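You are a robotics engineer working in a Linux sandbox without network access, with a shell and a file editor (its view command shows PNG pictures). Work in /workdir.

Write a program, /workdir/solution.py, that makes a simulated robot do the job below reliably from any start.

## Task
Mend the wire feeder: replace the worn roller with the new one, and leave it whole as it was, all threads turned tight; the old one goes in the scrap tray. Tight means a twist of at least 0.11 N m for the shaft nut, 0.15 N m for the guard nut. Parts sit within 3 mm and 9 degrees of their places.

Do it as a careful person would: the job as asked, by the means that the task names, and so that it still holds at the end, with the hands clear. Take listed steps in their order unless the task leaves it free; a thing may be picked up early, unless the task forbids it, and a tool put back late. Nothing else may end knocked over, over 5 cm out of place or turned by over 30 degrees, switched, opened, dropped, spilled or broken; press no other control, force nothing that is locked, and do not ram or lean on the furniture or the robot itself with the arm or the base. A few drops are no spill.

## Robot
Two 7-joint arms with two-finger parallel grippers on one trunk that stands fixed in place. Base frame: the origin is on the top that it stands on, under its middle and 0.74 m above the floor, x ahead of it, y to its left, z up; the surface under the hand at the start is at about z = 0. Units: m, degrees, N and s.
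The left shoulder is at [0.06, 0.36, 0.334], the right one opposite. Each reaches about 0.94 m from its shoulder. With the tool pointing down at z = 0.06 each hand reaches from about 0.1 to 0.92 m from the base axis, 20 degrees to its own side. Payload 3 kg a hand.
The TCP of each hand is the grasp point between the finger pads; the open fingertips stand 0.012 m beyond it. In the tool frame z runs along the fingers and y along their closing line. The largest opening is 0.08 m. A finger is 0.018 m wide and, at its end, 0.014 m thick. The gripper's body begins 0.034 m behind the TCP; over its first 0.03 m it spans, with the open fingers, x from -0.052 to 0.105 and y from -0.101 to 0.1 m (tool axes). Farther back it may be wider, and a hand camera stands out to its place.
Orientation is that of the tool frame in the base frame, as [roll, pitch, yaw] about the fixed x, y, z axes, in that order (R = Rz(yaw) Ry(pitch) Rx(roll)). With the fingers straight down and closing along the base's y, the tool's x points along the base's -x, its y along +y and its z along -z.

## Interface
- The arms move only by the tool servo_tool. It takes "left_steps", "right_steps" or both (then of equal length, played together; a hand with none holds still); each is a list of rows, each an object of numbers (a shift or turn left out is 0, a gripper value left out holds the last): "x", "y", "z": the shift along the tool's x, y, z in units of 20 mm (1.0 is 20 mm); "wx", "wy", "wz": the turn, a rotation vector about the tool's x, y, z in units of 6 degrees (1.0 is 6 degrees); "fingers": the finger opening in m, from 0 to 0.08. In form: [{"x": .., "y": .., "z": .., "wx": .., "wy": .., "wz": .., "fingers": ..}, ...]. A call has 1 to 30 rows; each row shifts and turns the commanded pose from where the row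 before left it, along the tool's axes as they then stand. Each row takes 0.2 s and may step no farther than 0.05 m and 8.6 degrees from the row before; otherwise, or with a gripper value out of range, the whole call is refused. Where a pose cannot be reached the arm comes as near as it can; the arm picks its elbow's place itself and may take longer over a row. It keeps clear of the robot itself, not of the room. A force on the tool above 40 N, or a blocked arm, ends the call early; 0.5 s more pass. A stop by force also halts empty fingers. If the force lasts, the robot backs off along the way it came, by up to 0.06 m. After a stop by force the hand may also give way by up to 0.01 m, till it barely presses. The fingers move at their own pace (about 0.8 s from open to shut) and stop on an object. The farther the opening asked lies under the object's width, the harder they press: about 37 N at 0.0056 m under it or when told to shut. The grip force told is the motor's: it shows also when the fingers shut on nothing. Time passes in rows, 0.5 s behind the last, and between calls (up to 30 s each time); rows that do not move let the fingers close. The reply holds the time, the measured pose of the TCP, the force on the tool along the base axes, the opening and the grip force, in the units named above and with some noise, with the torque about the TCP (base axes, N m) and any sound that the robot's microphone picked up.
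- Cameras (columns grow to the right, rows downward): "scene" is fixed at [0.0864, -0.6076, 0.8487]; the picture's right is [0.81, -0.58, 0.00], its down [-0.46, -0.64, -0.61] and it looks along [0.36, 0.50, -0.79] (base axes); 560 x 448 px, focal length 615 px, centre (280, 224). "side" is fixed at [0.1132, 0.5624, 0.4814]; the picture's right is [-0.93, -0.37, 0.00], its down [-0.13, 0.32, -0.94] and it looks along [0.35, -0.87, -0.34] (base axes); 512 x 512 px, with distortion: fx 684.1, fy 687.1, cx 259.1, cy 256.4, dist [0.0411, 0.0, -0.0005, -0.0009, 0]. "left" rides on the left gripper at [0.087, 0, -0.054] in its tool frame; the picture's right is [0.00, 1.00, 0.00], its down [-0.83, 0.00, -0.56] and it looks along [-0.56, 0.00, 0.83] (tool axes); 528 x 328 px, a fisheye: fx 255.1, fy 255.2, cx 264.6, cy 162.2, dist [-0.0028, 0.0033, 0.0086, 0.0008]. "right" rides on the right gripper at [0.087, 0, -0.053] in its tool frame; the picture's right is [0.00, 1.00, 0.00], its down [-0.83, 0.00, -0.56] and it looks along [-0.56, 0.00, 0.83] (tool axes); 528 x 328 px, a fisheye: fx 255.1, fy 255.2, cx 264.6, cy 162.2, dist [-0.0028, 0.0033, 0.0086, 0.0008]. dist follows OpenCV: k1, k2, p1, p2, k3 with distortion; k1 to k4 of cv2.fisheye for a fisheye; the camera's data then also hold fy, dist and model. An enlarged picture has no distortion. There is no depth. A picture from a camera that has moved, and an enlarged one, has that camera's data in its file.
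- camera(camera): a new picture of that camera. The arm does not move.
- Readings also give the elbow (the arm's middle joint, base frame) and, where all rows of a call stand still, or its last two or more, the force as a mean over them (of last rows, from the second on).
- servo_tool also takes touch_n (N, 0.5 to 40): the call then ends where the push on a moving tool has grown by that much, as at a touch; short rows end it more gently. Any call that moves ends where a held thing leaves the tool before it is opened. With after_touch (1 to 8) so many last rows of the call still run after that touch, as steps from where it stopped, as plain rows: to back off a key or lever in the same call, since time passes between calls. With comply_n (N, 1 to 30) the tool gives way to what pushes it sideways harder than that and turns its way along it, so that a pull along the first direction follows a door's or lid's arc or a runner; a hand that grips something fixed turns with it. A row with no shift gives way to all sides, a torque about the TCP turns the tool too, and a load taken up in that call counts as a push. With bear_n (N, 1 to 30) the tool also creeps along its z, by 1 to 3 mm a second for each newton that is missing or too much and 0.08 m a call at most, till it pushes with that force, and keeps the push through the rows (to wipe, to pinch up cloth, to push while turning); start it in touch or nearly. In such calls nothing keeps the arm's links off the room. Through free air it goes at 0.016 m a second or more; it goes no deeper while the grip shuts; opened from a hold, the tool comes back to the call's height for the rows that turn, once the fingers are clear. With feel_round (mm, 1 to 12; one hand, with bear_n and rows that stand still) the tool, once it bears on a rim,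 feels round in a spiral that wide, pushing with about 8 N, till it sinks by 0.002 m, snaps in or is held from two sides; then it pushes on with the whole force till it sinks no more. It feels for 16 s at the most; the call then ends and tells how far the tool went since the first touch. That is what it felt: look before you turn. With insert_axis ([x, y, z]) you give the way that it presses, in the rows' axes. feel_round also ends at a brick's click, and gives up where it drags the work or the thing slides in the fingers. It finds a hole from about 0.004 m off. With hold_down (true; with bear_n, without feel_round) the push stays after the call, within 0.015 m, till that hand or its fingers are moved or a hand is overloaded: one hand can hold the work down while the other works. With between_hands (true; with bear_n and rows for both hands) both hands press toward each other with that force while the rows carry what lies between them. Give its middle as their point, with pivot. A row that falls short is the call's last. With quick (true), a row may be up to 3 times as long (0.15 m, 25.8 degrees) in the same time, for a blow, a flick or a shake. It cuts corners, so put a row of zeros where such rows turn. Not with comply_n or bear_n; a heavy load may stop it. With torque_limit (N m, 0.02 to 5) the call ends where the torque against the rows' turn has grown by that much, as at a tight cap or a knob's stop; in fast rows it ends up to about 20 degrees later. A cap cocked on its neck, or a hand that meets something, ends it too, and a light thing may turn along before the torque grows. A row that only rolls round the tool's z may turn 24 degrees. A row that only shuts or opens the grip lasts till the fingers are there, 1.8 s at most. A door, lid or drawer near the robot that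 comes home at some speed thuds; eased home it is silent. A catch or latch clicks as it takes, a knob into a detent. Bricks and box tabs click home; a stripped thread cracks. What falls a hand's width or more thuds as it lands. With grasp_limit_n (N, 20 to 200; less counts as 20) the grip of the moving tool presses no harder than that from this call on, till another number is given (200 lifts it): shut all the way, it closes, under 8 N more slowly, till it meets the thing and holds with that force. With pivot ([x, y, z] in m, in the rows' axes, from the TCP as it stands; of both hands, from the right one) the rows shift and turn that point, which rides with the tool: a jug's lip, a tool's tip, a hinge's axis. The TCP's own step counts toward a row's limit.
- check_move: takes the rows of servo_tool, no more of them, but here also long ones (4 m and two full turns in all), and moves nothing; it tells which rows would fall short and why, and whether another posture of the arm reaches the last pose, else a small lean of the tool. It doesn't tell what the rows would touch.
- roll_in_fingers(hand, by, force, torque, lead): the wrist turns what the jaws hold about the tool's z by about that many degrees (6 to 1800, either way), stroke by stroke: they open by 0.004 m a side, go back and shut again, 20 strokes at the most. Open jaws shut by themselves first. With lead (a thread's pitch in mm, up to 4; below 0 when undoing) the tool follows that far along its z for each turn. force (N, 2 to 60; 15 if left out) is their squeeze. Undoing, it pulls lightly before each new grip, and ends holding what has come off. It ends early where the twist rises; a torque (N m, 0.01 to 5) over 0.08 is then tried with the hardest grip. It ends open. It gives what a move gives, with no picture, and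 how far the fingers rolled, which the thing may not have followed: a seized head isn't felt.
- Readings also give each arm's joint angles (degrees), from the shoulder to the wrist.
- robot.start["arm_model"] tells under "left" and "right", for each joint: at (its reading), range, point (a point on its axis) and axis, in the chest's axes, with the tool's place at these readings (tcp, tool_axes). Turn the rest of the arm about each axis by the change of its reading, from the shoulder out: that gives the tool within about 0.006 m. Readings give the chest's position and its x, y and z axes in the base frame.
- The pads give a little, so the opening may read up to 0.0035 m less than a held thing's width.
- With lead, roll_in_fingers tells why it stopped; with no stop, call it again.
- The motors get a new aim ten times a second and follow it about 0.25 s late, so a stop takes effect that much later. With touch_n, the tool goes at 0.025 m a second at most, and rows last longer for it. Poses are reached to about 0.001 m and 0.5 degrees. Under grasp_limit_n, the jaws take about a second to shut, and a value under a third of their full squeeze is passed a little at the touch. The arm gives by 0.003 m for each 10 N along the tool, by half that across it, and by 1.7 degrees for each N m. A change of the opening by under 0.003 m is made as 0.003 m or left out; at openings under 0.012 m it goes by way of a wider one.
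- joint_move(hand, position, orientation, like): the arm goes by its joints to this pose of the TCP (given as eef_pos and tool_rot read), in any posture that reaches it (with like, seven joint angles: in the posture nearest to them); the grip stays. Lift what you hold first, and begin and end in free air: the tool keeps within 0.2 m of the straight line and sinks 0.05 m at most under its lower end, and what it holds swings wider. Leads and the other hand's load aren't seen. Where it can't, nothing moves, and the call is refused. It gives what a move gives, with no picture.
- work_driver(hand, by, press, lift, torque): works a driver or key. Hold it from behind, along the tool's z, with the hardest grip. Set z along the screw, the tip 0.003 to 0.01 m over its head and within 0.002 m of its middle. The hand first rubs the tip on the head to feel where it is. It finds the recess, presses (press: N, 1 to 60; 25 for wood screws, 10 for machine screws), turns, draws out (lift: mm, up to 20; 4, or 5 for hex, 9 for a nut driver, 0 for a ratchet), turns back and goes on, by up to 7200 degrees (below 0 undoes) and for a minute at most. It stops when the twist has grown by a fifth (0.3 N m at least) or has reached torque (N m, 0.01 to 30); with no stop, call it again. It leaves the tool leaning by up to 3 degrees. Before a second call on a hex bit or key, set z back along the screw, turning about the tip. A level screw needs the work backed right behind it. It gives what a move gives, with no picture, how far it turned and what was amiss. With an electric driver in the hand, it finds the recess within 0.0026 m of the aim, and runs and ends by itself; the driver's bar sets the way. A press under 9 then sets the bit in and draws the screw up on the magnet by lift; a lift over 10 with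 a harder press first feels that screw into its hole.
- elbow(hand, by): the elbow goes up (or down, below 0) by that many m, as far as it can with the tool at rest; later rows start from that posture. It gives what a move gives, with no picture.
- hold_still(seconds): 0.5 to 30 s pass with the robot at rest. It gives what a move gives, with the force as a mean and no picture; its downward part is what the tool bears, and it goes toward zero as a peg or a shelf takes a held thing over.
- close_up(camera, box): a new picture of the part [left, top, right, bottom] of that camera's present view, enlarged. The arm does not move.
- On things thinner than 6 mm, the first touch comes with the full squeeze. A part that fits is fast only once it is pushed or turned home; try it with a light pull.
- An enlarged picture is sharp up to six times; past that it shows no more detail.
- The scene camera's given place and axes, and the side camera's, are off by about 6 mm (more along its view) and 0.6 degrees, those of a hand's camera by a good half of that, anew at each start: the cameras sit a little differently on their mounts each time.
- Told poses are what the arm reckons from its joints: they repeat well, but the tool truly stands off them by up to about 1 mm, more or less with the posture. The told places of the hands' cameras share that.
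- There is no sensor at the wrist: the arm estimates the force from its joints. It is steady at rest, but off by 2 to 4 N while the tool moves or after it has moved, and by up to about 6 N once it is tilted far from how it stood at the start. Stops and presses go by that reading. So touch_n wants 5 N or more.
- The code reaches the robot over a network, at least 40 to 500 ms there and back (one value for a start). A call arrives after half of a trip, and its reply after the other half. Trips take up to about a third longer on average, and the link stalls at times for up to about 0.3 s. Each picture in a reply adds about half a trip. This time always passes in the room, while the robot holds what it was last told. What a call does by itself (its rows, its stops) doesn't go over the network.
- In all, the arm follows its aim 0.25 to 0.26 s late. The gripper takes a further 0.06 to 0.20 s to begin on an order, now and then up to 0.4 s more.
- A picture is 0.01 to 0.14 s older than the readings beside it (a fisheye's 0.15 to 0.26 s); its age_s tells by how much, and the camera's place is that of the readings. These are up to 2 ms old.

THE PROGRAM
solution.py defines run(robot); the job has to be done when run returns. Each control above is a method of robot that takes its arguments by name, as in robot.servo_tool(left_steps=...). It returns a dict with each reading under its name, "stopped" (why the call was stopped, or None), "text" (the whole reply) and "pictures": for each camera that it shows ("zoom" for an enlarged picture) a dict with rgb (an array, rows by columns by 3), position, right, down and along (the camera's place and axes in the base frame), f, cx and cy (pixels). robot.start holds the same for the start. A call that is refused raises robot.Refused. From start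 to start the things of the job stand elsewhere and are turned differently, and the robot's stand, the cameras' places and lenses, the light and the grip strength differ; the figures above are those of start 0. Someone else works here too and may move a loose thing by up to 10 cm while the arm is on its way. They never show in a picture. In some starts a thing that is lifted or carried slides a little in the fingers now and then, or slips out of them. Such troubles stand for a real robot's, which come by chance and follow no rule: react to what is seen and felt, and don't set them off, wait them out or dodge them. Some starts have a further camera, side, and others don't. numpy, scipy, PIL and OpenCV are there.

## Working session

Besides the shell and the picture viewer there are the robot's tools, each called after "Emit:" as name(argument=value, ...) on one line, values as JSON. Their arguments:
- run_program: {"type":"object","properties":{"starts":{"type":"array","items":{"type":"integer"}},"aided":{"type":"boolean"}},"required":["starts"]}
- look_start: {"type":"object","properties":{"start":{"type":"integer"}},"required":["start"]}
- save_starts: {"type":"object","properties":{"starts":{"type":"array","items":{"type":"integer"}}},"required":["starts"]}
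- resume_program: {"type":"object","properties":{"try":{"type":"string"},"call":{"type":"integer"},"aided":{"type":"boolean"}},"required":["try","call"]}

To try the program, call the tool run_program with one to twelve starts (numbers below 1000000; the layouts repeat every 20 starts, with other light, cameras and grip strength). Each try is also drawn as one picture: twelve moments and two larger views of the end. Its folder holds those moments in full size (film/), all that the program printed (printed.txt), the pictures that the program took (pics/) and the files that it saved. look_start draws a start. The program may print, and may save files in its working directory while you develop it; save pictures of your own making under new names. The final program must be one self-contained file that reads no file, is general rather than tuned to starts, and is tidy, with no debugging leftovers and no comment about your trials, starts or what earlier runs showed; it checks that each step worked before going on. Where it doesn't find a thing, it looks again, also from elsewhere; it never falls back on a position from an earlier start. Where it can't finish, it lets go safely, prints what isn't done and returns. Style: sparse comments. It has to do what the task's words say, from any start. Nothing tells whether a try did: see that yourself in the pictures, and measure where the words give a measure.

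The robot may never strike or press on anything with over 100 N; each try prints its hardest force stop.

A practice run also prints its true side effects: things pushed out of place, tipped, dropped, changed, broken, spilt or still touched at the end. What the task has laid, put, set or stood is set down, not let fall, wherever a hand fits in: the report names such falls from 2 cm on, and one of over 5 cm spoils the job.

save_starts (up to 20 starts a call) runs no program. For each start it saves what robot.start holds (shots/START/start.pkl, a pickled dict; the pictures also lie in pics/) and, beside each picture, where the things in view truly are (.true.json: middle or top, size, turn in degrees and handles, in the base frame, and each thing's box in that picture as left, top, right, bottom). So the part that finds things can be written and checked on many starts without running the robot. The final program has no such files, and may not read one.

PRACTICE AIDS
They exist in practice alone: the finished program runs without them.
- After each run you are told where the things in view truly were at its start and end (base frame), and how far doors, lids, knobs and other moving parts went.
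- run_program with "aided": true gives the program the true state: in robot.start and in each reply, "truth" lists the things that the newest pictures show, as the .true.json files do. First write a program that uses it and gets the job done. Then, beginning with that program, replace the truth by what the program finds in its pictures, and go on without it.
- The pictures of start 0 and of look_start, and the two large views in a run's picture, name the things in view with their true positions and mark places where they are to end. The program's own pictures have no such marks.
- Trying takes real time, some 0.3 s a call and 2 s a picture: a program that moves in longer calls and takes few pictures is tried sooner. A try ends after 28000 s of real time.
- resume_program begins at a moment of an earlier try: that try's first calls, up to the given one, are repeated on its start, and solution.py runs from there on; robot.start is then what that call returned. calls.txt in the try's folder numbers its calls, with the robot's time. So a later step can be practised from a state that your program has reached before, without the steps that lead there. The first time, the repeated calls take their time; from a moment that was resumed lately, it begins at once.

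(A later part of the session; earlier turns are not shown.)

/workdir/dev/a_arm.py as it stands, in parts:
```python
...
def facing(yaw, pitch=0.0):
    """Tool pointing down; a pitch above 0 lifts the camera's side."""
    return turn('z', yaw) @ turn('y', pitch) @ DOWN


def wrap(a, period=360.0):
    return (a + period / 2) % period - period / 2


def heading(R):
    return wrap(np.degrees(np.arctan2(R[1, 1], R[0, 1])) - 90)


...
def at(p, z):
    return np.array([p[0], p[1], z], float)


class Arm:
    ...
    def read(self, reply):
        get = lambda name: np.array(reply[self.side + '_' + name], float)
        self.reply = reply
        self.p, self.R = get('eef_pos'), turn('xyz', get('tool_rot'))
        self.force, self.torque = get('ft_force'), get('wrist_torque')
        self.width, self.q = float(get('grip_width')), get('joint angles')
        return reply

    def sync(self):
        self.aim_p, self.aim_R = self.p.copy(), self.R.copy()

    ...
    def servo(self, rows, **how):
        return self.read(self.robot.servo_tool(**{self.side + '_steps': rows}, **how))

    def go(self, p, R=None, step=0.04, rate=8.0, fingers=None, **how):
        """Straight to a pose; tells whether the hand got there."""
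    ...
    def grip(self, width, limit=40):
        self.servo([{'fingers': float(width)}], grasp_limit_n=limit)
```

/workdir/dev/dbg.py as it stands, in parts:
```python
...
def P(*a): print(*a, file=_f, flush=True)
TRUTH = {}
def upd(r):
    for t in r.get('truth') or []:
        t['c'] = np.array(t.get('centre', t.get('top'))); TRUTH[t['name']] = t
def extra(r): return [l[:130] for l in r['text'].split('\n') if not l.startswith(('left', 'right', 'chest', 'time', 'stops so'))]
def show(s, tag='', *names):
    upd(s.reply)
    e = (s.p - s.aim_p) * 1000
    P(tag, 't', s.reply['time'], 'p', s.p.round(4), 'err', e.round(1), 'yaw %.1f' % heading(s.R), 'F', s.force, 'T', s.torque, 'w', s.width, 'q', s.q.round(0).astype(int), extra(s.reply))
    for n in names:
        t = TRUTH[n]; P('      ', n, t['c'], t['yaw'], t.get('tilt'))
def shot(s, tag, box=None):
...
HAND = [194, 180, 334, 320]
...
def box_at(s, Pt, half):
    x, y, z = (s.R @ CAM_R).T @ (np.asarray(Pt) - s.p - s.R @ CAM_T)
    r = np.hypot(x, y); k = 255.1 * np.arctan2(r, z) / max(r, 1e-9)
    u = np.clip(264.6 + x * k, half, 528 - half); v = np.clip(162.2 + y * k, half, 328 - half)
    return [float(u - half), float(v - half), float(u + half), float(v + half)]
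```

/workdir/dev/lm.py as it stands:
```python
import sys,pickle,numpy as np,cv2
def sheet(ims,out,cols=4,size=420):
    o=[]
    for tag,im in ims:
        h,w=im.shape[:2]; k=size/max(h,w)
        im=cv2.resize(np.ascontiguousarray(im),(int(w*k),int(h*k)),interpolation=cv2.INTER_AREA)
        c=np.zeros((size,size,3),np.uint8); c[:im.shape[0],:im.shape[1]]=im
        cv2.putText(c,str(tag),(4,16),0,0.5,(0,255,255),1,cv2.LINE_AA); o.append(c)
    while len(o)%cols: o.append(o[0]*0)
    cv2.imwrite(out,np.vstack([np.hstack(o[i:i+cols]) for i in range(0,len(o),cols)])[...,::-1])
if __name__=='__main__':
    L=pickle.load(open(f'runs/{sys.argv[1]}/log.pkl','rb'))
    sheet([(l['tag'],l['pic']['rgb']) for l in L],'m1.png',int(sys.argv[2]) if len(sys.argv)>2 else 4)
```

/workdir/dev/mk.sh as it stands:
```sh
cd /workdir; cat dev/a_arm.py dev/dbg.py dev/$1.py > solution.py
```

```bash
cd /workdir && cat runs/016_start0/log.txt | cut -c1-220; tail -1 runs/016_start0/calls.txt; python3 dev/lm.py 016_start0
```

```text
took t 529.6 p [ 0.2887 -0.2518  0.017 ] err [ 0.7  0.2 -1. ] yaw -94.0 F [0.3 0.  0.6] T [ 0.06 -0.21  0.07] w 0.0377 q [ 76  46  -7 101  10  34 -30] []
       new roller [ 0.29  -0.253  0.008] 86.0 0
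up t 531.1 p [ 0.2881 -0.2513  0.1489] err [ 0.1  0.7 -1.1] yaw -94.0 F [-0.3 -0.3 -0.5] T [ 0.08 -0.19 -0.09] w 0.0377 q [ 79  31 -10 103   7  46 -29] []
       new roller [ 0.289 -0.253  0.14 ] 86.0 0
hover t 533.6 p [ 0.3688 -0.1297  0.1094] err [ 0.8  0.3 -0.6] yaw -89.9 F [-0.6  0.  -0.3] T [-0.04 -0.12  0.03] w 0.0377 q [ 72  25 -14 121  10  35 -39] []
       new roller [ 0.37  -0.131  0.101] 90.0 0
  trial 0 0 0 real [0.2 0.1] end [-0.2  0.8 79.9] F [-1.7  2.6  0.9] [ 0.369 -0.131  0.071] 90.0 0 stopped in row 16 (left hand): the force on the tool changed by as muc
  trial 1 0 0 real [ 1.5 -0.5] end [ 1.3 -0.6 98.2] F [-3.  -0.4  1.8] [ 0.37  -0.132  0.089] 90.0 0 stopped in row 8 (left hand): the force on the tool changed by as much
  trial 0 1 0 real [0.2 1.7] end [-0.5  1.  78.7] F [ 0.5  1.6 -0.5] [ 0.368 -0.13   0.07 ] 90.0 0 stopped in row 17 (left hand): the force on the tool changed by as muc
  trial -1 0 0 real [-0.4  0.6] end [-0.1  0.7 79.7] F [-1.4  0.6  1. ] [ 0.369 -0.131  0.071] 90.0 1 stopped in row 18 (left hand): the force on the tool changed by as muc
  trial 0 -1 0 real [-0.5 -0.8] end [ 0.2 -1.2 98.6] F [-1.5  0.9  0.2] [ 0.369 -0.132  0.09 ] 90.0 4 stopped in row 8 (left hand): the force on the tool changed by as much
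  trial 0 0 4 real [-0.1 -0.1] end [-0.7  0.1 79.7] F [-1.5  0.5  1.6] [ 0.368 -0.131  0.071] 94.0 4 stopped in row 17 (left hand): the force on the tool changed by as muc
  trial 0 0 8 real [0. 0.] end [-0.5  0.2 80. ] F [-1.5  0.   1.7] [ 0.369 -0.131  0.071] 98.0 4 stopped in row 17 (left hand): the force on the tool changed by as muc
  trial 2 0 0 real [ 2.7 -1.6] end [ 3.2 -1.4 99.3] F [ 0.3 -0.6  0.6] [ 0.372 -0.132  0.09 ] 91.0 4 stopped in row 8 (left hand): the force on the tool changed by as much
  trial 0 2 0 real [-0.4  3. ] end [-0.5  1.4 66.2] F [-2.5 -0.4  5.8] [ 0.368 -0.13   0.057] 90.0 2 
  trial 0 0 0 real [-0.6  0.1] end [-0.5  0.7 79.5] F [-2.2 -0.2  2.4] [ 0.368 -0.131  0.071] 90.0 2 stopped in row 17 (left hand): the force on the tool changed by as muc
in t 597.7 p [ 0.3677 -0.1297  0.0791] err [0. 0. 0.] yaw -90.2 F [-1.2  0.4  1. ] T [ 0.05 -0.3   0.07] w 0.0377 q [ 64  28  -6 121   6  31 -36] ["stopped in row 18 (left hand): the force on the tool changed by as much 
       new roller [ 0.368 -0.131  0.07 ] 90.0 3
out t 600.0 p [ 0.3678 -0.1302  0.1502] err [-0.2 -0.2  0.2] yaw -89.7 F [-1.8 -0.3  1. ] T [-0.15 -0.49 -0.13] w 0.0476 q [ 64  20  -7 121   3  39 -34] []
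       new roller [ 0.368 -0.13   0.057] 90.0 0
took t 609.0 p [0.221  0.0697 0.0154] err [-1.  -0.3  1.4] yaw -89.7 F [-0.9  0.3  2. ] T [-0.02 -0.14  0.06] w 0.0148 q [ 62  18   0 164   7  -2 -34] []
       shaft collar [0.222 0.07  0.004] -90.0 0
up t 610.5 p [0.2209 0.0699 0.1514] err [-1.1 -0.1  1.4] yaw -89.8 F [-1.6 -2.   1. ] T [ 0.22 -0.41 -0.07] w 0.0148 q [ 67 -16  -7 168  -5  28 -25] []
       shaft collar [0.221 0.07  0.14 ] -90.0 0
hover t 613.8 p [ 0.3687 -0.1303  0.1054] err [ 0.7 -0.3  0.4] yaw -89.7 F [-0.3  0.2  1.8] T [ 0.   -0.31  0.14] w 0.0148 q [ 67  25  -9 121   6  34 -36] []
       shaft collar [ 0.369 -0.13   0.094] -90.0 0
  trial 0 0 0 real [ 0.5 -0.2] end [ 0.1 -0.3 96.3] F [-0.1  0.3  0.8] [ 0.369 -0.13   0.085] -90.0 0 stopped in row 6 (left hand): the force on the tool changed by as much
  trial 1 0 0 real [ 1.6 -0.1] end [ 1.   0.1 97.2] F [-1.4  0.2  2.6] [ 0.37  -0.13   0.086] -90.0 0 stopped in row 4 (left hand): the force on the tool changed by as much
  trial 0 1 0 real [-0.2  0.8] end [-0.4  0.4 80.4] F [ 0.2 -0.1  2.4] [ 0.368 -0.129  0.069] -90.0 0 stopped in row 14 (left hand): the force on the tool changed by as muc
  trial -1 0 0 real [0.1 0.7] end [-0.3  0.1 80.2] F [-0.5  0.2  2.2] [ 0.369 -0.129  0.069] -90.0 0 stopped in row 14 (left hand): the force on the tool changed by as muc
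  trial 0 -1 0 real [ 0.5 -0.3] end [ 0.3 -0.7 96.5] F [-1.3  0.8  0.9] [ 0.369 -0.13   0.085] -90.0 0 stopped in row 6 (left hand): the force on the tool changed by as much
  trial 2 0 0 real [ 1.4 -0.2] end [ 1.6 -0.4 97.6] F [-0.7  1.   1.6] [ 0.371 -0.13   0.087] -90.0 0 stopped in row 5 (left hand): the force on the tool changed by as much
  trial 0 2 0 real [-0.1  3. ] end [ 0.5  2.2 97.6] F [-0.8 -0.2  3.1] [ 0.369 -0.127  0.087] -90.0 0 stopped in row 6 (left hand): the force on the tool changed by as much
  trial 0 0 0 real [0.  0.4] end [-0.5  0.5 80.1] F [-0.7 -0.6  2.4] [ 0.369 -0.129  0.069] -90.0 0 stopped in row 14 (left hand): the force on the tool changed by as muc
in t 654.0 p [ 0.3674 -0.1301  0.0802] err [0. 0. 0.] yaw -89.9 F [-1.1  0.4  2.6] T [-0.04 -0.3   0.08] w 0.0148 q [ 63  28  -5 121   5  31 -35] ["stopped in row 15 (left hand): the force on the tool changed by as much 
       shaft collar [ 0.368 -0.13   0.069] -90.0 0
out t 656.5 p [ 0.3679 -0.1301  0.1497] err [-0.1 -0.1 -0.3] yaw -89.9 F [0.1 0.2 0.6] T [-0.13 -0.3  -0.08] w 0.0278 q [ 64  20  -6 121   3  39 -34] []
       shaft collar [ 0.368 -0.13   0.069] -90.0 0
took t 665.6 p [0.1595 0.0613 0.0199] err [-0.5  1.3  0.9] yaw -90.0 F [-0.6 -0.8  1.3] T [ 0.11 -0.17 -0.03] w 0.0226 q [ 72  16  -1 167  -4  -3 -16] []
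       shaft nut [0.16  0.06  0.009] -90.0 0
up t 667.1 p [0.1597 0.0602 0.1514] err [-0.3  0.2  1.4] yaw -89.9 F [-0.8 -0.3  2.1] T [ 0.1  -0.3  -0.08] w 0.0226 q [ 72 -19   0 171  -1  28 -18] []
       shaft nut [0.16  0.059 0.141] -90.0 0
hover t 671.3 p [ 0.3682 -0.1298  0.1117] err [ 0.2  0.2 -0.3] yaw -89.9 F [-0.9  0.3  1.3] T [ 0.01 -0.25  0.05] w 0.0226 q [ 64  24  -6 121   4  35 -34] []
       shaft nut [ 0.369 -0.131  0.101] -90.0 0
  trial 0 0 0 real [0.4 0.3] end [ -0.2   0.2 101.2] F [-1.1  0.7  2.8] [ 0.369 -0.131  0.091] -90.0 0 stopped in row 8 (left hand): the force on the tool changed by as much
  trial 1 0 0 real [1.6 0.5] end [  1.3   0.6 101.9] F [-0.9  0.6  2. ] [ 0.37  -0.131  0.091] -90.0 0 stopped in row 6 (left hand): the force on the tool changed by as much
  trial 0 1 0 real [-0.4  0.4] end [-0.8  1.  99.1] F [-1.4  0.   2.3] [ 0.368 -0.13   0.088] -90.0 0 stopped in row 8 (left hand): the force on the tool changed by as much
  trial -1 0 0 real [-0.5 -0.4] end [-4.000e-01 -1.000e-01  1.015e+02] F [-2.1  0.1  1.8] [ 0.369 -0.131  0.091] -90.0 1 stopped in row 6 (left hand): the force on the tool changed by as much
  trial 0 -1 0 real [-0.3 -1.4] end [ 1.000e-01 -1.700e+00  1.023e+02] F [-0.1 -0.7  1.7] [ 0.369 -0.132  0.092] -90.0 0 stopped in row 6 (left hand): the force on the tool changed by as much
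  trial 0 0 0 real [-0.3  0.4] end [-0.7  0.9 99.5] F [-2.2 -0.6  2.2] [ 0.368 -0.13   0.088] -90.0 0 stopped in row 8 (left hand): the force on the tool changed by as much
in t 699.2 p [ 0.3685 -0.1305  0.1019] err [0. 0. 0.] yaw -90.0 F [-1.1  0.5  1.7] T [-0.06 -0.23 -0.01] w 0.0226 q [ 62  26  -4 121   3  34 -34] ["stopped in row 8 (left hand): the force on the tool changed by as much a
       shaft nut [ 0.369 -0.131  0.091] -90.0 0
206 699.2 s servo_tool
```

View /workdir/m1.png

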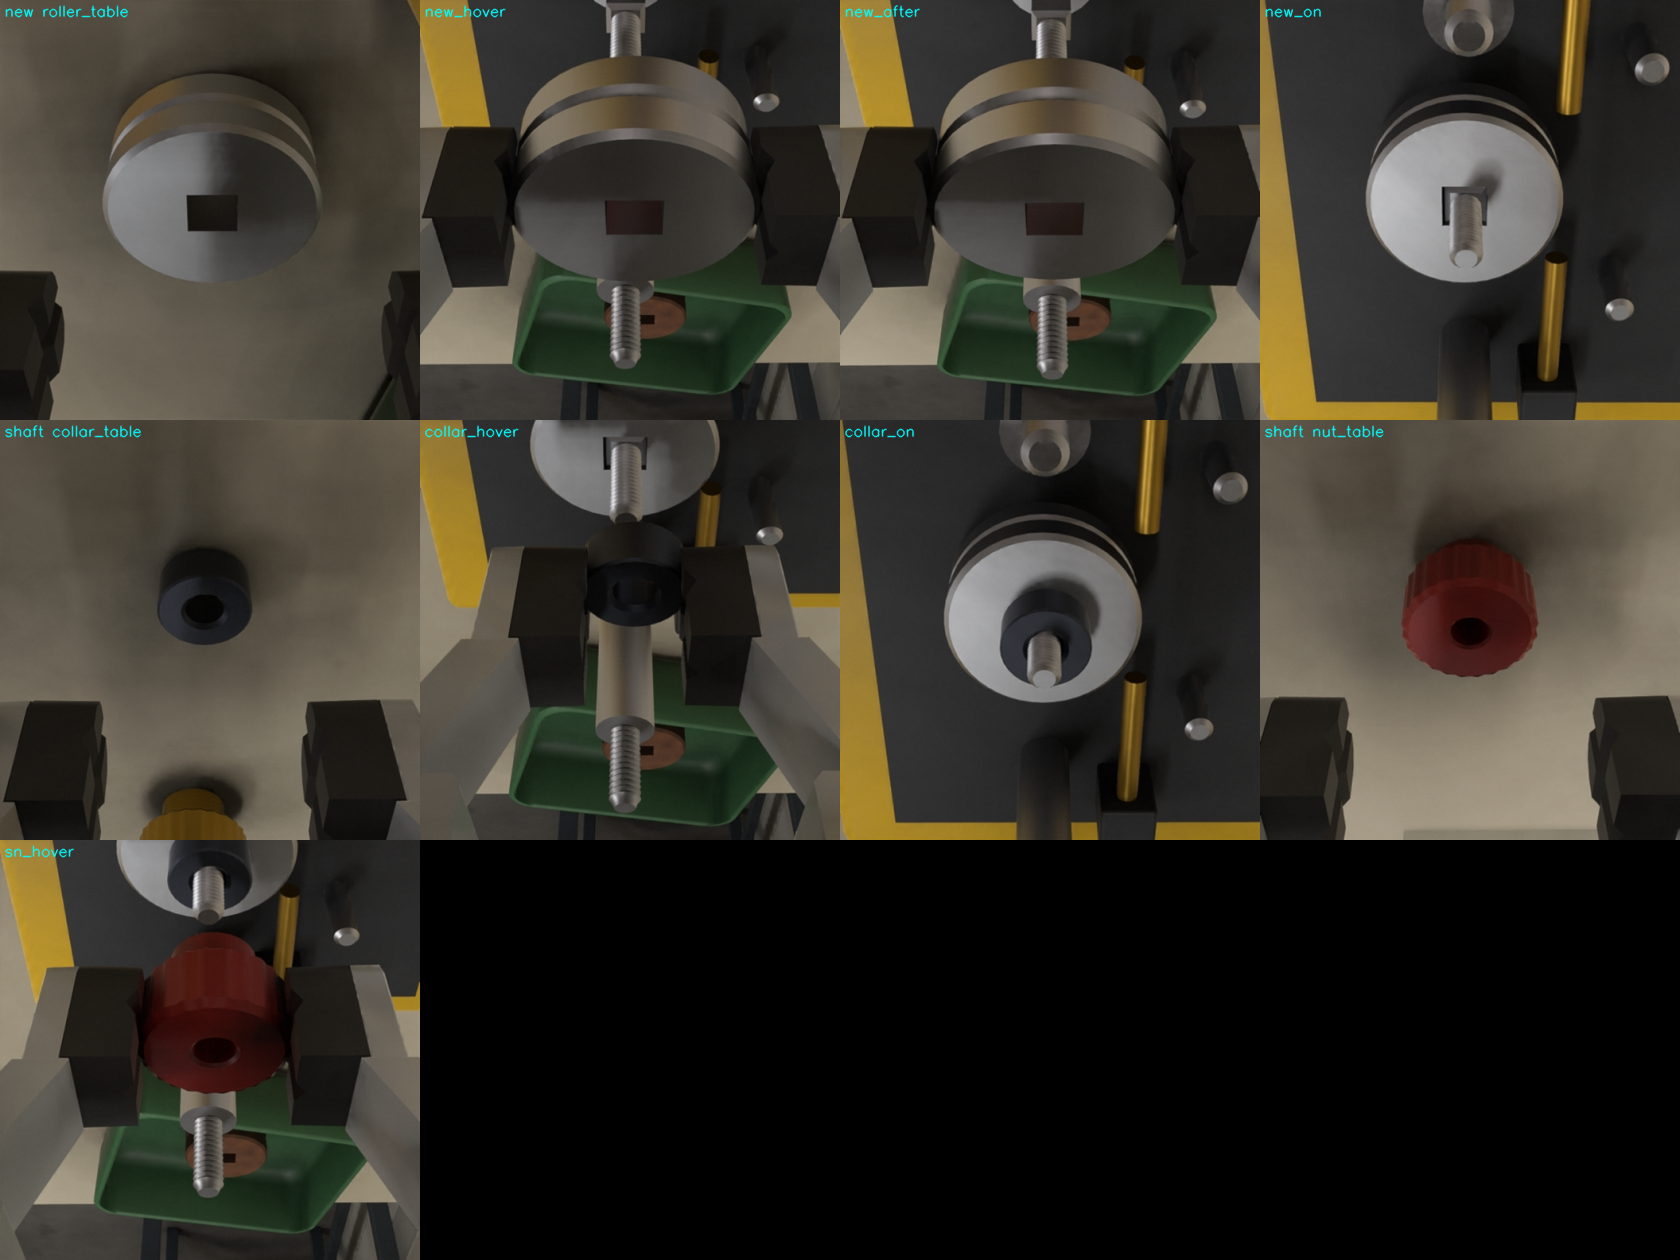

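```bash
cd /workdir && cat > dev/e6.py <<'E'
def run(robot):
    upd(robot.start)
    R = Arm(robot, 'right'); L = Arm(robot, 'left')
    S = np.array([0.368, -0.13, 0]); Y = S + [0.027, 0, 0]; G = S + [0, -0.048, 0]
    def pick(name, z, w, yaw):
        for k in range(5):
            upd(robot.camera(camera='left')); c = TRUTH[name]['c']
            L.go(at(L.aim_p, 0.15)); L.go(at(c, 0.15), facing(yaw), fingers=w); L.go(at(c, z + 0.03)); upd(robot.camera(camera='left'))
            if np.linalg.norm(TRUTH[name]['c'] - c) > 0.002: P('moved', name, c, TRUTH[name]['c']); robot.hold_still(seconds=4); continue
            shot(L, name + '_table', box_at(L, c, 70))
            L.go(at(c, z), step=0.01, touch_n=8); L.grip(0); show(L, 'took', name)
            ok = L.go(at(c, 0.15)); show(L, 'up', name)
            if ok: return
        raise SystemExit
    def feel(A, name, c, z0, z1, dx, dy, n=8, wide=3):
        A.go(at(A.aim_p, z0), step=0.01); A.go(at(c + [dx / 1e3, dy / 1e3, 0], z0))
        A.go(at(A.aim_p, z1), step=0.002, touch_n=5); show(A, 'touch %s %s' % (dx, dy), name)
        A.servo([{'z': 0.0}] * 5, bear_n=n, feel_round=wide); A.sync(); show(A, '  felt', name)
    def screw(name, tq):
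        for k in range(6):
            L.read(robot.roll_in_fingers(hand='left', by=1800, force=20, lead=1.0, torque=tq)); L.sync(); show(L, 'roll', name)
            if L.reply['stopped']: break
    for dx, dy in [(2, 0), (-1, -1.5), (0, 0)]:
        feel(L, 'shaft nut', S, 0.11, 0.09, dx, dy)
    screw('shaft nut', 0.18)
    L.go(at(L.p, 0.15)); shot(L, 'sn_on', box_at(L, at(S, 0.08), 60))
    L.go([0.25, 0.10, 0.3], facing(-90))
    R.go([0.36, -0.45, 0.3]); R.go(at(Y, 0.2)); R.go(at(Y, 0.125)); show(R, 'hover', 'pressure yoke'); shot(R, 'yoke_hover', [164, 128, 364, 328])
    for dx, dy in [(0, 0), (1, 0), (0, 1), (0, -1), (2, 0)]:
        R.go(at(Y + [dx / 1e3, dy / 1e3, 0], 0.11)); e = R.p - Y; R.go(at(R.aim_p, 0.076), step=0.002, touch_n=6); show(R, 'yoke %s' % (e[:2] * 1000).round(1), 'pressure yoke'); R.go(at(R.aim_p, 0.11), step=0.01)
    feel(R, 'pressure yoke', Y, 0.11, 0.076, 1.5, 1)
    R.grip(0.08); R.go(at(R.p, 0.2)); show(R, 'left it', 'pressure yoke'); R.go([0.36, -0.45, 0.3]); R.go([0.30, -0.62, 0.38])
    pick('roller guard', 0.021, 0.035, -90)
    L.go(at(S, 0.15)); shot(L, 'guard_hover'); shot(L, 'guard_hover', [164, 100, 364, 300])
    for dx, dy in [(0, 0), (1, 0), (0, 1), (-1, 0), (0, -1), (2, 0)]:
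        L.go(at(S + [dx / 1e3, dy / 1e3, 0], 0.137)); e = L.p - S; L.go(at(L.aim_p, 0.112), step=0.002, touch_n=6); show(L, 'guard %s' % (e[:2] * 1000).round(1), 'roller guard'); L.go(at(L.aim_p, 0.137), step=0.01)
    feel(L, 'roller guard', S, 0.137, 0.112, 1.5, 1)
    L.grip(0.035); L.go(at(L.p, 0.15)); show(L, 'left it', 'roller guard')
    pick('guard nut', 0.02, 0.038, -90)
    L.go(at(G, 0.15)); shot(L, 'gn_hover', HAND)
    feel(L, 'guard nut', G, 0.14, 0.115, 0, 0)
    screw('guard nut', 0.22)
    L.go(at(L.p, 0.25)); shot(L, 'end')
E
bash dev/mk.sh e6
```

```text
(no output)
```

Emit:
resume_program(try="016_start0", call=206, aided=true)

```text
start 0: the program ran to its end; ended at 1205 s after 101 calls; force stops 0; side effects: none; picture: runs/017_start0/film.png
truly, at the start (base frame, m): new roller middle [0.288, -0.252, 0.008], turned 86.0 degrees; shaft collar middle [0.368, -0.13, 0.069], turned -90.0 degrees; pressure yoke middle [0.395, -0.13, 0.06], turned -90.0 degrees; roller guard middle [0.368, -0.13, 0.106], turned -90.0 degrees; shaft nut middle [0.368, -0.13, 0.082], turned -90.0 degrees; guard nut middle [0.368, -0.178, 0.109], turned -90.0 degrees; worn roller middle [0.368, -0.13, 0.057], turned -90.0 degrees; scrap top [0.377, -0.346, 0.004], turned -15.0 degrees; spool nut middle [0.38, 0.0, 0.098], turned -90.0 degrees; wire spool middle [0.38, 0.0, 0.068], turned -90.0 degrees; feeder leaflet middle [0.623, -0.209, 0.133], turned -88.0 degrees; scrap tray middle [0.377, -0.346, 0.015], turned -15.0 degrees
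truly, at the end (base frame, m): new roller middle [0.368, -0.13, 0.057], turned 90.0 degrees; shaft collar middle [0.368, -0.13, 0.069], turned -90.0 degrees; pressure yoke middle [0.394, -0.13, 0.06], turned -90.0 degrees; roller guard middle [0.368, -0.129, 0.106], turned -90.0 degrees; shaft nut middle [0.368, -0.13, 0.082], turned -90.0 degrees; guard nut middle [0.368, -0.178, 0.108], turned -117.0 degrees; worn roller middle [0.377, -0.346, 0.012], turned -90.0 degrees; scrap top [0.377, -0.346, 0.004], turned -15.0 degrees; spool nut middle [0.38, 0.0, 0.098], turned -90.0 degrees; wire spool middle [0.38, 0.0, 0.068], turned -90.0 degrees; scrap tray middle [0.377, -0.346, 0.015], turned -15.0 degrees; feeder leaflet middle [0.623, -0.209, 0.133], turned -88.0 degrees
```

```bash
cd /workdir && cat runs/017_start0/log.txt | sed 's/ T \[[^]]*\]//; s/ q \[[^]]*\]//' | cut -c1-330; tail -1 runs/017_start0/calls.txt; python3 dev/lm.py 017_start0
```

```text
touch 2 0 t 703.0 p [ 0.3706 -0.1296  0.1026] err [0. 0. 0.] yaw -90.0 F [-0.4  1.2  2.5] w 0.0226 ["stopped in row 6 (left hand): the force on the tool changed by as much as was asked; the commanded pose now lies on the row's line"]
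       shaft nut [ 0.371 -0.13   0.092] -90.0 0
  felt t 709.8 p [ 0.3672 -0.1289  0.0995] err [0. 0. 0.] yaw -89.6 F [ 1.  -0.9  2.7] w 0.0226 ['the left tool went since the first touch: [-0.0035, 0.0008, -0.0031]', 'stopped in row 5 (left hand): it sank and bears again, or is held from two sides; the commanded pose is now the measured one']
       shaft nut [ 0.368 -0.13   0.088] -89.0 0
touch -1 -1.5 t 713.9 p [ 0.367  -0.1318  0.1028] err [0. 0. 0.] yaw -89.6 F [-1.2 -0.3  2.6] w 0.0226 ["stopped in row 6 (left hand): the force on the tool changed by as much as was asked; the commanded pose now lies on the row's line"]
       shaft nut [ 0.368 -0.132  0.092] -89.0 0
  felt t 721.2 p [ 0.3669 -0.1289  0.0995] err [0. 0. 0.] yaw -89.6 F [ 0.6 -0.5  1.9] w 0.0226 ['the left tool went since the first touch: [0.0002, 0.0031, -0.0029]', 'stopped in row 5 (left hand): it sank and bears again, or is held from two sides; the commanded pose is now the measured one']
       shaft nut [ 0.368 -0.13   0.088] -89.0 0
touch 0 0 t 725.4 p [ 0.3684 -0.13    0.1021] err [0. 0. 0.] yaw -89.6 F [-0.4  1.7  1.7] w 0.0226 ["stopped in row 7 (left hand): the force on the tool changed by as much as was asked; the commanded pose now lies on the row's line"]
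       shaft nut [ 0.369 -0.131  0.091] -89.0 0
  felt t 731.2 p [ 0.3671 -0.1292  0.0994] err [0. 0. 0.] yaw -89.6 F [0.4 1.2 2.5] w 0.0226 ['the left tool went since the first touch: [-0.0011, 0.0009, -0.0023]', 'stopped in row 5 (left hand): it sank and bears again, or is held from two sides; the commanded pose is now the measured one']
       shaft nut [ 0.368 -0.13   0.088] -89.0 0
roll t 793.6 p [ 0.3674 -0.1307  0.0995] err [0. 0. 0.] yaw 79.7 F [-0.5  1.4  1. ] w 0.0357 ['fingers rolled: 1090.0', 'strokes: 7']
       shaft nut [ 0.368 -0.13   0.085] -100.0 0
roll t 853.7 p [ 0.3676 -0.1302  0.1   ] err [0. 0. 0.] yaw 78.8 F [-0.3 -0.1  1.6] w 0.0357 ['fingers rolled: 900.0', 'strokes: 6']
       shaft nut [ 0.368 -0.13   0.083] 79.0 0
roll t 878.0 p [ 0.3669 -0.13    0.1008] err [0. 0. 0.] yaw 147.1 F [-0.8 -0.2  0.8] w 0.0357 ['fingers rolled: 135.0', 'strokes: 3', 'stopped: the twist at the wrist rose to the torque asked for']
       shaft nut [ 0.368 -0.13   0.082] -90.0 0
hover t 889.0 p [ 0.3951 -0.1294  0.1249] err [ 0.1  0.6 -0.1] yaw -0.2 F [-0.4  0.6 -0.4] w 0.0693 []
       pressure yoke [ 0.395 -0.13   0.105] -90.0 0
yoke [0.1 0.5] t 894.5 p [ 0.3949 -0.1301  0.0804] err [0. 0. 0.] yaw -0.2 F [1.3 1.3 1.6] w 0.0693 ["stopped in row 17 (right hand): the force on the tool changed by as much as was asked; the commanded pose now lies on the row's li"]
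       pressure yoke [ 0.395 -0.13   0.06 ] -90.0 0
yoke [1.5 0.7] t 899.1 p [ 0.3962 -0.1295  0.098 ] err [0. 0. 0.] yaw -0.2 F [0.2 0.4 1.3] w 0.0693 ["stopped in row 8 (right hand): the force on the tool changed by as much as was asked; the commanded pose now lies on the row's lin"]
       pressure yoke [ 0.396 -0.13   0.078] -90.0 0
yoke [0.5 1.3] t 903.6 p [ 0.395  -0.129   0.0968] err [0. 0. 0.] yaw -0.2 F [ 0.6 -0.3  2.4] w 0.0693 ["stopped in row 8 (right hand): the force on the tool changed by as much as was asked; the commanded pose now lies on the row's lin"]
       pressure yoke [ 0.395 -0.13   0.077] -90.0 0
yoke [ 0.2 -1.2] t 908.0 p [ 0.3956 -0.1315  0.0982] err [0. 0. 0.] yaw -0.2 F [1.  1.  1.9] w 0.0693 ["stopped in row 8 (right hand): the force on the tool changed by as much as was asked; the commanded pose now lies on the row's lin"]
       pressure yoke [ 0.396 -0.132  0.078] -90.0 0
yoke [1.8 0.1] t 912.3 p [ 0.3966 -0.1297  0.0981] err [0. 0. 0.] yaw -0.2 F [ 0.9  0.5 -0.1] w 0.0693 ["stopped in row 8 (right hand): the force on the tool changed by as much as was asked; the commanded pose now lies on the row's lin"]
       pressure yoke [ 0.397 -0.13   0.078] -90.0 0
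touch 1.5 1 t 917.7 p [ 0.396  -0.1287  0.0976] err [0. 0. 0.] yaw -0.2 F [ 0.6 -0.7  0. ] w 0.0693 ["stopped in row 8 (right hand): the force on the tool changed by as much as was asked; the commanded pose now lies on the row's lin"]
       pressure yoke [ 0.396 -0.129  0.078] -90.0 0
  felt t 922.2 p [ 0.3944 -0.1298  0.08  ] err [0. 0. 0.] yaw -0.0 F [2.1 0.1 1.5] w 0.0693 ['the right tool went since the first touch: [-0.0016, -0.0007, -0.0171]', 'stopped in row 5 (right hand): it sank and bears again, or is held from two sides; the commanded pose is now the measured one']
       pressure yoke [ 0.394 -0.13   0.06 ] -90.0 0
left it t 925.1 p [ 0.3938 -0.13    0.2003] err [-0.5 -0.2  0.3] yaw -0.0 F [0.9 0.7 0.2] w 0.08 []
       pressure yoke [ 0.394 -0.13   0.06 ] -90.0 0
took t 938.3 p [ 0.1717 -0.0908  0.0207] err [-0.3 -0.8 -0.3] yaw -90.0 F [-0.2  1.3  1.6] w 0.0133 []
       roller guard [ 0.173 -0.09   0.011] -90.0 0
up t 939.8 p [ 0.1719 -0.0903  0.1494] err [-0.1 -0.3 -0.6] yaw -90.1 F [ 0.3  0.4 -0.2] w 0.0133 []
       roller guard [ 0.173 -0.089  0.14 ] -90.0 0
guard [ 0.7 -0.5] t 946.8 p [ 0.3678 -0.131   0.1155] err [0. 0. 0.] yaw -90.0 F [-1.4  0.6  2. ] w 0.0133 ["stopped in row 13 (left hand): the force on the tool changed by as much as was asked; the commanded pose now lies on the row's lin"]
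       roller guard [ 0.369 -0.13   0.106] -90.0 0
guard [ 1.8 -0.2] t 951.3 p [ 0.3684 -0.1304  0.1272] err [0. 0. 0.] yaw -90.5 F [-1.  -0.1  1.1] w 0.0133 ["stopped in row 8 (left hand): the force on the tool changed by as much as was asked; the commanded pose now lies on the row's line"]
       roller guard [ 0.369 -0.129  0.118] -90.0 0
guard [1.2 1.5] t 955.3 p [ 0.3696 -0.1291  0.1292] err [0. 0. 0.] yaw -90.0 F [-0.7  0.6  2.7] w 0.0133 ["stopped in row 7 (left hand): the force on the tool changed by as much as was asked; the commanded pose now lies on the row's line"]
       roller guard [ 0.37  -0.128  0.12 ] -90.0 0
guard [-1.3  0.3] t 959.8 p [ 0.3666 -0.1303  0.1236] err [0. 0. 0.] yaw -89.8 F [ 3.2 -1.9  1. ] w 0.0133 ["stopped in row 9 (left hand): the force on the tool changed by as much as was asked; the commanded pose now lies on the row's line"]
       roller guard [ 0.367 -0.129  0.114] -90.0 0
guard [ 0.  -0.1] t 964.5 p [ 0.3678 -0.1303  0.1224] err [0. 0. 0.] yaw -90.0 F [-0.1 -0.1  2. ] w 0.0133 ["stopped in row 9 (left hand): the force on the tool changed by as much as was asked; the commanded pose now lies on the row's line"]
       roller guard [ 0.368 -0.129  0.113] -90.0 0
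guard [2.  0.2] t 968.5 p [ 0.3704 -0.1303  0.1292] err [0. 0. 0.] yaw -90.0 F [2.2 0.5 2.3] w 0.0133 ["stopped in row 6 (left hand): the force on the tool changed by as much as was asked; the commanded pose now lies on the row's line"]
       roller guard [ 0.371 -0.129  0.12 ] -90.0 0
touch 1.5 1 t 973.5 p [ 0.3696 -0.1289  0.1288] err [0. 0. 0.] yaw -90.0 F [0.1 1.6 2.6] w 0.0133 ["stopped in row 7 (left hand): the force on the tool changed by as much as was asked; the commanded pose now lies on the row's line"]
       roller guard [ 0.37  -0.128  0.119] -90.0 1
  felt t 977.5 p [ 0.368  -0.1313  0.1154] err [0. 0. 0.] yaw -89.8 F [0.3 1.6 4. ] w 0.0133 ['the left tool went since the first touch: [-0.0016, -0.0021, -0.0135]', 'stopped in row 5 (left hand): it sank and bears again, or is held from two sides; the commanded pose is now the measured one']
       roller guard [ 0.369 -0.13   0.106] -90.0 0
left it t 979.8 p [ 0.3679 -0.1313  0.1497] err [-0.1  0.  -0.3] yaw -89.8 F [0.9 0.8 1.3] w 0.0354 []
       roller guard [ 0.369 -0.13   0.106] -90.0 0
took t 988.0 p [ 0.22   -0.0011  0.0195] err [ 0.  -0.1 -0.5] yaw -89.8 F [ 0.3 -1.   1.2] w 0.0235 []
       guard nut [ 0.221 -0.001  0.01 ] -90.0 0
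up t 989.6 p [ 0.2194 -0.0008  0.1493] err [-0.6  0.2 -0.7] yaw -89.9 F [-0.7  1.2  1.4] w 0.0235 []
       guard nut [0.22  0.    0.139] -90.0 0
touch 0 0 t 996.5 p [ 0.3675 -0.1782  0.1244] err [0. 0. 0.] yaw -89.8 F [-0.1 -0.8  1.9] w 0.0235 ["stopped in row 10 (left hand): the force on the tool changed by as much as was asked; the commanded pose now lies on the row's lin"]
       guard nut [ 0.368 -0.178  0.114] -90.0 0
  felt t 1000.5 p [ 0.3674 -0.1782  0.1244] err [0. 0. 0.] yaw -89.8 F [ 0.3 -1.6  1.8] w 0.0235 ['the left tool went since the first touch: [0.0, 0.0, 0.0]', 'stopped in row 5 (left hand): it sank and bears again, or is held from two sides; the commanded pose is now the measured one']
       guard nut [ 0.368 -0.178  0.114] -90.0 0
roll t 1070.9 p [ 0.3671 -0.1777  0.1223] err [0. 0. 0.] yaw 114.5 F [0.4 0.9 1.1] w 0.0377 ['fingers rolled: 1050.0', 'strokes: 7']
       guard nut [ 0.368 -0.178  0.112] -64.0 0
roll t 1139.3 p [ 0.3672 -0.1781  0.1191] err [0. 0. 0.] yaw 120.4 F [-0.2  0.7  1.8] w 0.0377 ['fingers rolled: 890.0', 'strokes: 6']
       guard nut [ 0.368 -0.178  0.109] 122.0 0
roll t 1202.6 p [ 0.3667 -0.178   0.1179] err [0. 0. 0.] yaw -177.2 F [-1.2  0.2  1. ] w 0.0377 ['fingers rolled: 454.0', 'strokes: 7', 'stopped: the twist at the wrist rose to the torque asked for']
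       guard nut [ 0.368 -0.178  0.108] -117.0 0
307 1204.5 s camera
```

```bash
cd /workdir && ls dev runs | tail -30 && grep -n roll_in runs/017_start0/calls.txt
```

```text
010_start1
010_start10
010_start11
010_start13
010_start14
010_start2
010_start3
010_start5
010_start6
010_start7
010_start8
010_start9
011_start1
011_start10
011_start11
011_start13
011_start14
011_start15
011_start17
011_start3
011_start30
011_start5
011_start50
011_start8
012_start0
013_start0
014_start0
015_start0
016_start0
017_start0
4:4 74.8 s roll_in_fingers
5:5 149.8 s roll_in_fingers
6:6 195.7 s roll_in_fingers
44:44 332.8 s roll_in_fingers
45:45 405.1 s roll_in_fingers
46:46 448.3 s roll_in_fingers
219:219 793.6 s roll_in_fingers
220:220 853.7 s roll_in_fingers
221:221 878.0 s roll_in_fingers
303:303 1070.9 s roll_in_fingers
304:304 1139.3 s roll_in_fingers
305:305 1202.6 s roll_in_fingers
```

View /workdir/m1.png

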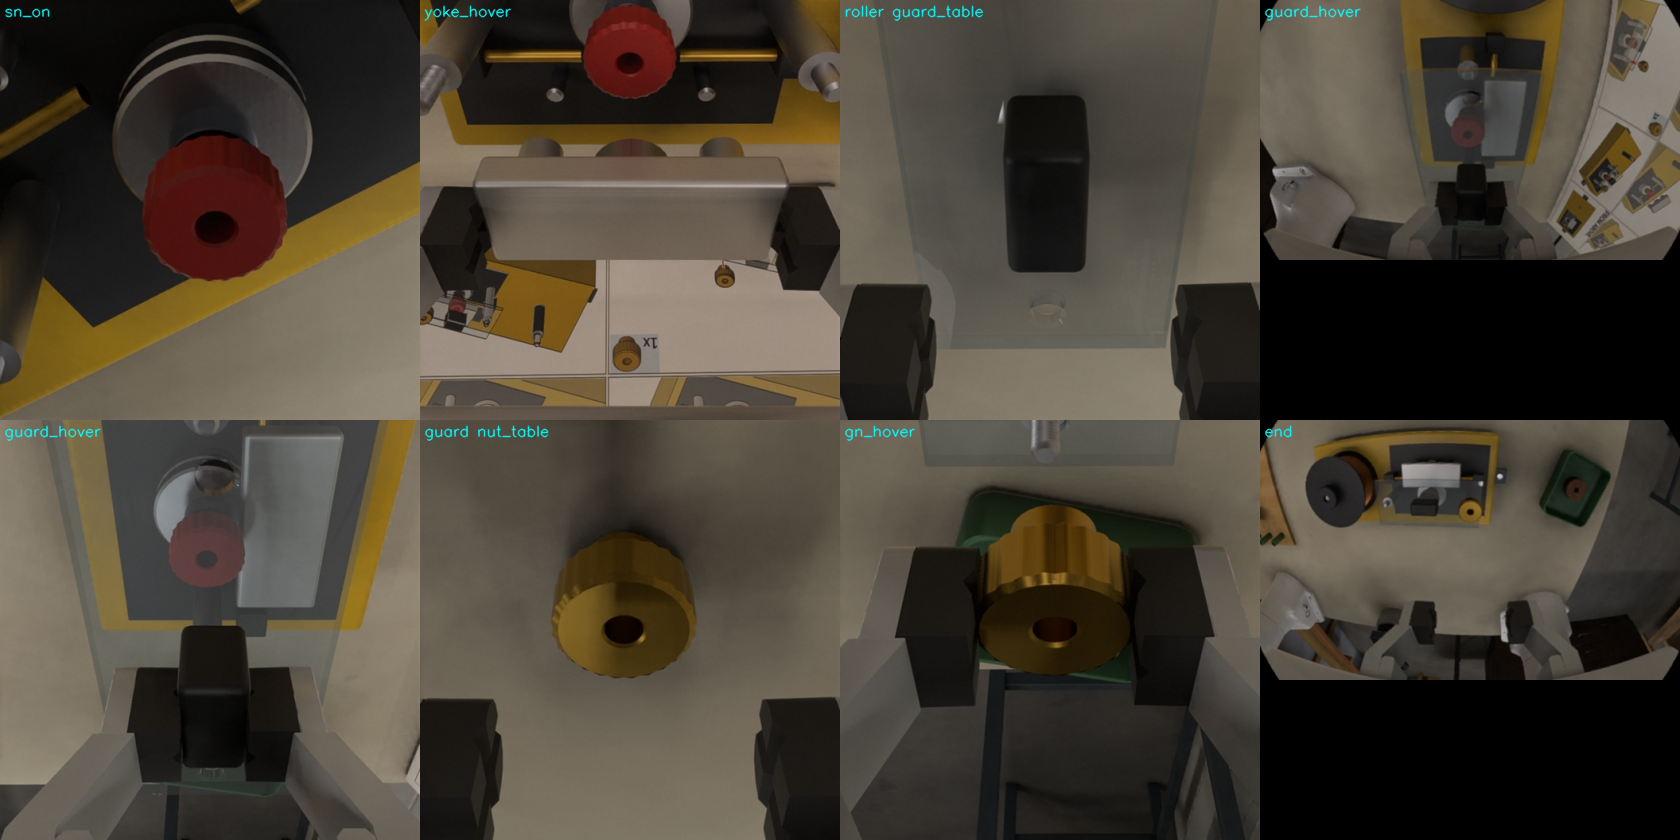

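```bash
cd /workdir && cat > dev/e7.py <<'E'
def run(robot):
    upd(robot.start)
    L = Arm(robot, 'left')
    name, z = ('shaft nut', 0.092) if L.p[2] < 0.11 else ('guard nut', 0.118)
    L.go(at(L.p, z)); c = L.aim_p.copy()
    L.go(c, facing(-20)); L.go(c, facing(40)); 
    for k in range(6):
        L.go(c, facing(heading(L.aim_R) - 3)); P('free', '%.1f' % heading(L.R), L.torque)
    for stroke in range(3 if name == 'shaft nut' else 4):
        L.grip(0, 200); P('grip', L.width, L.reply['left_grasp_force'], L.torque)
        out = []
        for k in range(50):
            y = TRUTH[name]['yaw'] if name in TRUTH else 0
            zz = TRUTH[name]['c'][2]
            near = abs(wrap(y + 105)) < 40 and (name == 'shaft nut' or stroke > 0)
            L.servo([{'wz': (3 if near else 12) / 6}] + [{'z': 0.0}] * 2); upd(L.reply)
            out.append('%.0f/%.0f/%.2f' % (heading(L.R), TRUTH[name]['yaw'], L.torque[2]))
            if extra(L.reply): P(extra(L.reply))
            if L.q[6] < -110: break
        P(' '.join(out), TRUTH[name]['c'], L.width)
        L.sync(); L.grip(0.036); P('open', L.torque); upd(L.reply); P(TRUTH[name]['yaw'])
        L.go(c, facing(-60)); L.go(c, facing(25)); L.go(c, facing(22))
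E
bash dev/mk.sh e7
```

```text
(no output)
```

Emit:
resume_program(try="017_start0", call=220, aided=true)

```text
start 0: the program ran to its end; ended at 1078 s after 158 calls; force stops 0; side effects: wf yoke is still touched; picture: runs/018_start0/film.png
truly, at the start (base frame, m): new roller middle [0.288, -0.252, 0.008], turned 86.0 degrees; shaft collar middle [0.368, -0.13, 0.069], turned -90.0 degrees; pressure yoke middle [0.395, -0.13, 0.06], turned -90.0 degrees; roller guard middle [0.368, -0.13, 0.106], turned -90.0 degrees; shaft nut middle [0.368, -0.13, 0.082], turned -90.0 degrees; guard nut middle [0.368, -0.178, 0.109], turned -90.0 degrees; worn roller middle [0.368, -0.13, 0.057], turned -90.0 degrees; scrap top [0.377, -0.346, 0.004], turned -15.0 degrees; spool nut middle [0.38, 0.0, 0.098], turned -90.0 degrees; wire spool middle [0.38, 0.0, 0.068], turned -90.0 degrees; feeder leaflet middle [0.623, -0.209, 0.133], turned -88.0 degrees; scrap tray middle [0.377, -0.346, 0.015], turned -15.0 degrees
truly, at the end (base frame, m): new roller middle [0.368, -0.13, 0.057], turned 90.0 degrees; shaft collar middle [0.368, -0.13, 0.069], turned -90.0 degrees; pressure yoke middle [0.299, -0.619, 0.359], turned -90.0 degrees; roller guard middle [0.172, -0.09, 0.011], turned -90.0 degrees; shaft nut middle [0.368, -0.13, 0.082], turned -91.0 degrees; guard nut middle [0.22, -0.001, 0.01], turned -90.0 degrees; worn roller middle [0.377, -0.346, 0.012], turned -90.0 degrees; scrap top [0.377, -0.346, 0.004], turned -15.0 degrees; spool nut middle [0.38, 0.0, 0.098], turned -90.0 degrees; wire spool middle [0.38, 0.0, 0.068], turned -90.0 degrees; scrap tray middle [0.377, -0.346, 0.015], turned -15.0 degrees; feeder leaflet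 middle [0.623, -0.209, 0.133], turned -88.0 degrees
```

```bash
cd /workdir && cat runs/018_start0/log.txt
```

```text
free 36.9 [ 0.12 -0.31 -0.08]
free 34.2 [ 0.03 -0.37  0.04]
free 31.0 [-0.04 -0.43 -0.04]
free 28.1 [-0.04 -0.39 -0.04]
free 25.1 [ 0.02 -0.46 -0.17]
free 22.1 [-0.08 -0.2  -0.03]
grip 0.0229 37.1 [-0.15 -0.25 -0.06]
10/68/-0.01 -2/57/0.05 -14/45/-0.05 -26/33/-0.07 -38/21/-0.01 -50/9/-0.11 -62/-3/-0.04 -74/-15/-0.10 -86/-26/-0.04 -98/-38/-0.13 -110/-51/-0.09 -122/-62/-0.13 -134/-74/-0.10 -136/-77/0.11 -139/-80/0.10 -143/-83/0.06 -146/-85/0.10 -148/-88/0.09 -152/-91/0.15 -154/-91/0.18 -157/-91/0.30 -160/-91/0.20 -164/-91/0.00 -166/-91/0.02 -170/-91/0.17 -173/-91/0.08 -176/-91/0.07 -179/-91/0.07 178/-91/0.16 176/-91/0.14 173/-91/0.27 170/-91/0.30 167/-91/0.21 [ 0.368 -0.13   0.082] 0.0232
open [ 0.07 -0.22 -0.08]
-91.0
grip 0.0229 37.2 [ 0.03 -0.38 -0.12]
19/-91/0.23 16/-91/0.17 13/-91/0.18 10/-91/0.14 6/-91/0.20 3/-90/-0.03 1/-91/0.07 -2/-91/0.13 -5/-91/0.24 -8/-91/0.34 -11/-91/0.28 -14/-91/0.26 -17/-91/0.30 -20/-91/0.09 -24/-91/-0.05 -27/-91/-0.11 -29/-91/0.08 -32/-91/0.21 -35/-91/0.17 -38/-91/0.40 -41/-91/0.15 -44/-91/0.23 -47/-91/0.25 -50/-91/0.18 -53/-91/0.19 -57/-90/-0.18 -59/-91/0.08 -62/-91/0.26 -65/-91/0.34 -68/-91/0.24 -71/-91/0.26 -74/-91/0.23 -78/-91/-0.04 -80/-91/0.14 -83/-91/0.13 -87/-90/-0.02 -89/-91/0.02 -92/-91/0.17 -95/-91/0.33 -98/-91/0.36 -101/-91/0.22 -104/-91/0.26 -107/-91/0.17 -110/-91/0.09 -113/-91/0.12 -117/-90/-0.16 -120/-91/0.21 -122/-91/0.33 -125/-91/0.34 -128/-91/0.22 [ 0.368 -0.13   0.082] 0.0229
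open [-0.05 -0.34 -0.1 ]
-91.0
grip 0.0229 37.6 [ 0.05 -0.12 -0.06]
19/-91/0.32 16/-91/0.22 13/-91/0.28 10/-91/0.13 7/-91/0.01 3/-90/-0.15 1/-91/0.19 -2/-91/0.15 -5/-91/0.27 -8/-91/0.25 -11/-91/0.29 -14/-91/0.10 -17/-91/0.24 -20/-91/0.00 -23/-91/0.10 -27/-90/-0.11 -29/-91/0.13 -32/-91/0.16 -35/-91/0.42 -38/-91/0.36 -41/-91/0.39 -44/-91/0.23 -47/-91/0.16 -50/-91/0.17 -53/-91/0.01 -57/-91/-0.01 -59/-91/0.15 -62/-91/0.20 -65/-91/0.37 -68/-91/0.23 -71/-91/0.28 -74/-91/0.20 -77/-91/0.05 -80/-91/0.05 -83/-91/0.02 -87/-90/-0.16 -89/-91/0.06 -92/-91/0.20 -95/-91/0.28 -98/-91/0.32 -101/-91/0.28 -104/-91/0.21 -107/-91/0.19 -111/-91/0.07 -114/-91/0.06 -116/-91/0.01 -119/-91/0.08 -122/-91/0.13 -125/-91/0.36 -128/-91/0.25 [ 0.368 -0.13   0.082] 0.0229
open [ 0.08 -0.15 -0.17]
-91.0
```

```bash
cd /workdir && cat > dev/e7.py <<'E'
def run(robot):
    upd(robot.start)
    L = Arm(robot, 'left')
    name, z = ('shaft nut', 0.092) if L.p[2] < 0.11 else ('guard nut', 0.118)
    L.go(at(L.p, z)); c = L.aim_p.copy()
    L.go(c, facing(-20)); L.go(c, facing(40)); L.go(c, facing(30))
    for sec in (0.5, 3):
        P(sec, [L.read(robot.hold_still(seconds=sec))['left_wrist_torque'][2] for k in range(10)])
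    P(L.reply['text'])
    for stroke in range(3):
        L.grip(0, 200); P('grip', L.width, L.reply['left_grasp_force'], L.torque)
        out = []
        for k in range(45):
            y = TRUTH[name]['yaw'] if name in TRUTH else 0
            near = abs(wrap(y + 105)) < 50
            L.servo([{'wz': (4 if near else 20) / 6}] + [{'z': 0.0}] * 2); upd(L.reply)
            if extra(L.reply): P(extra(L.reply))
            T = [L.torque[2]] + [L.read(robot.hold_still(seconds=0.5))['left_wrist_torque'][2] for k in range(3 if near else 0)]
            out.append('%.0f/%.0f/%.2f' % (heading(L.R), TRUTH[name]['yaw'], np.mean(T)))
            if L.q[6] < -110: break
        P(' '.join(out), TRUTH[name]['c'], L.width)
        L.sync(); L.grip(0.036); P('open', L.torque); upd(L.reply); P(TRUTH[name]['yaw'])
        L.go(c, facing(-60)); L.go(c, facing(25)); L.go(c, facing(22))
E
bash dev/mk.sh e7
```

```text
(no output)
```

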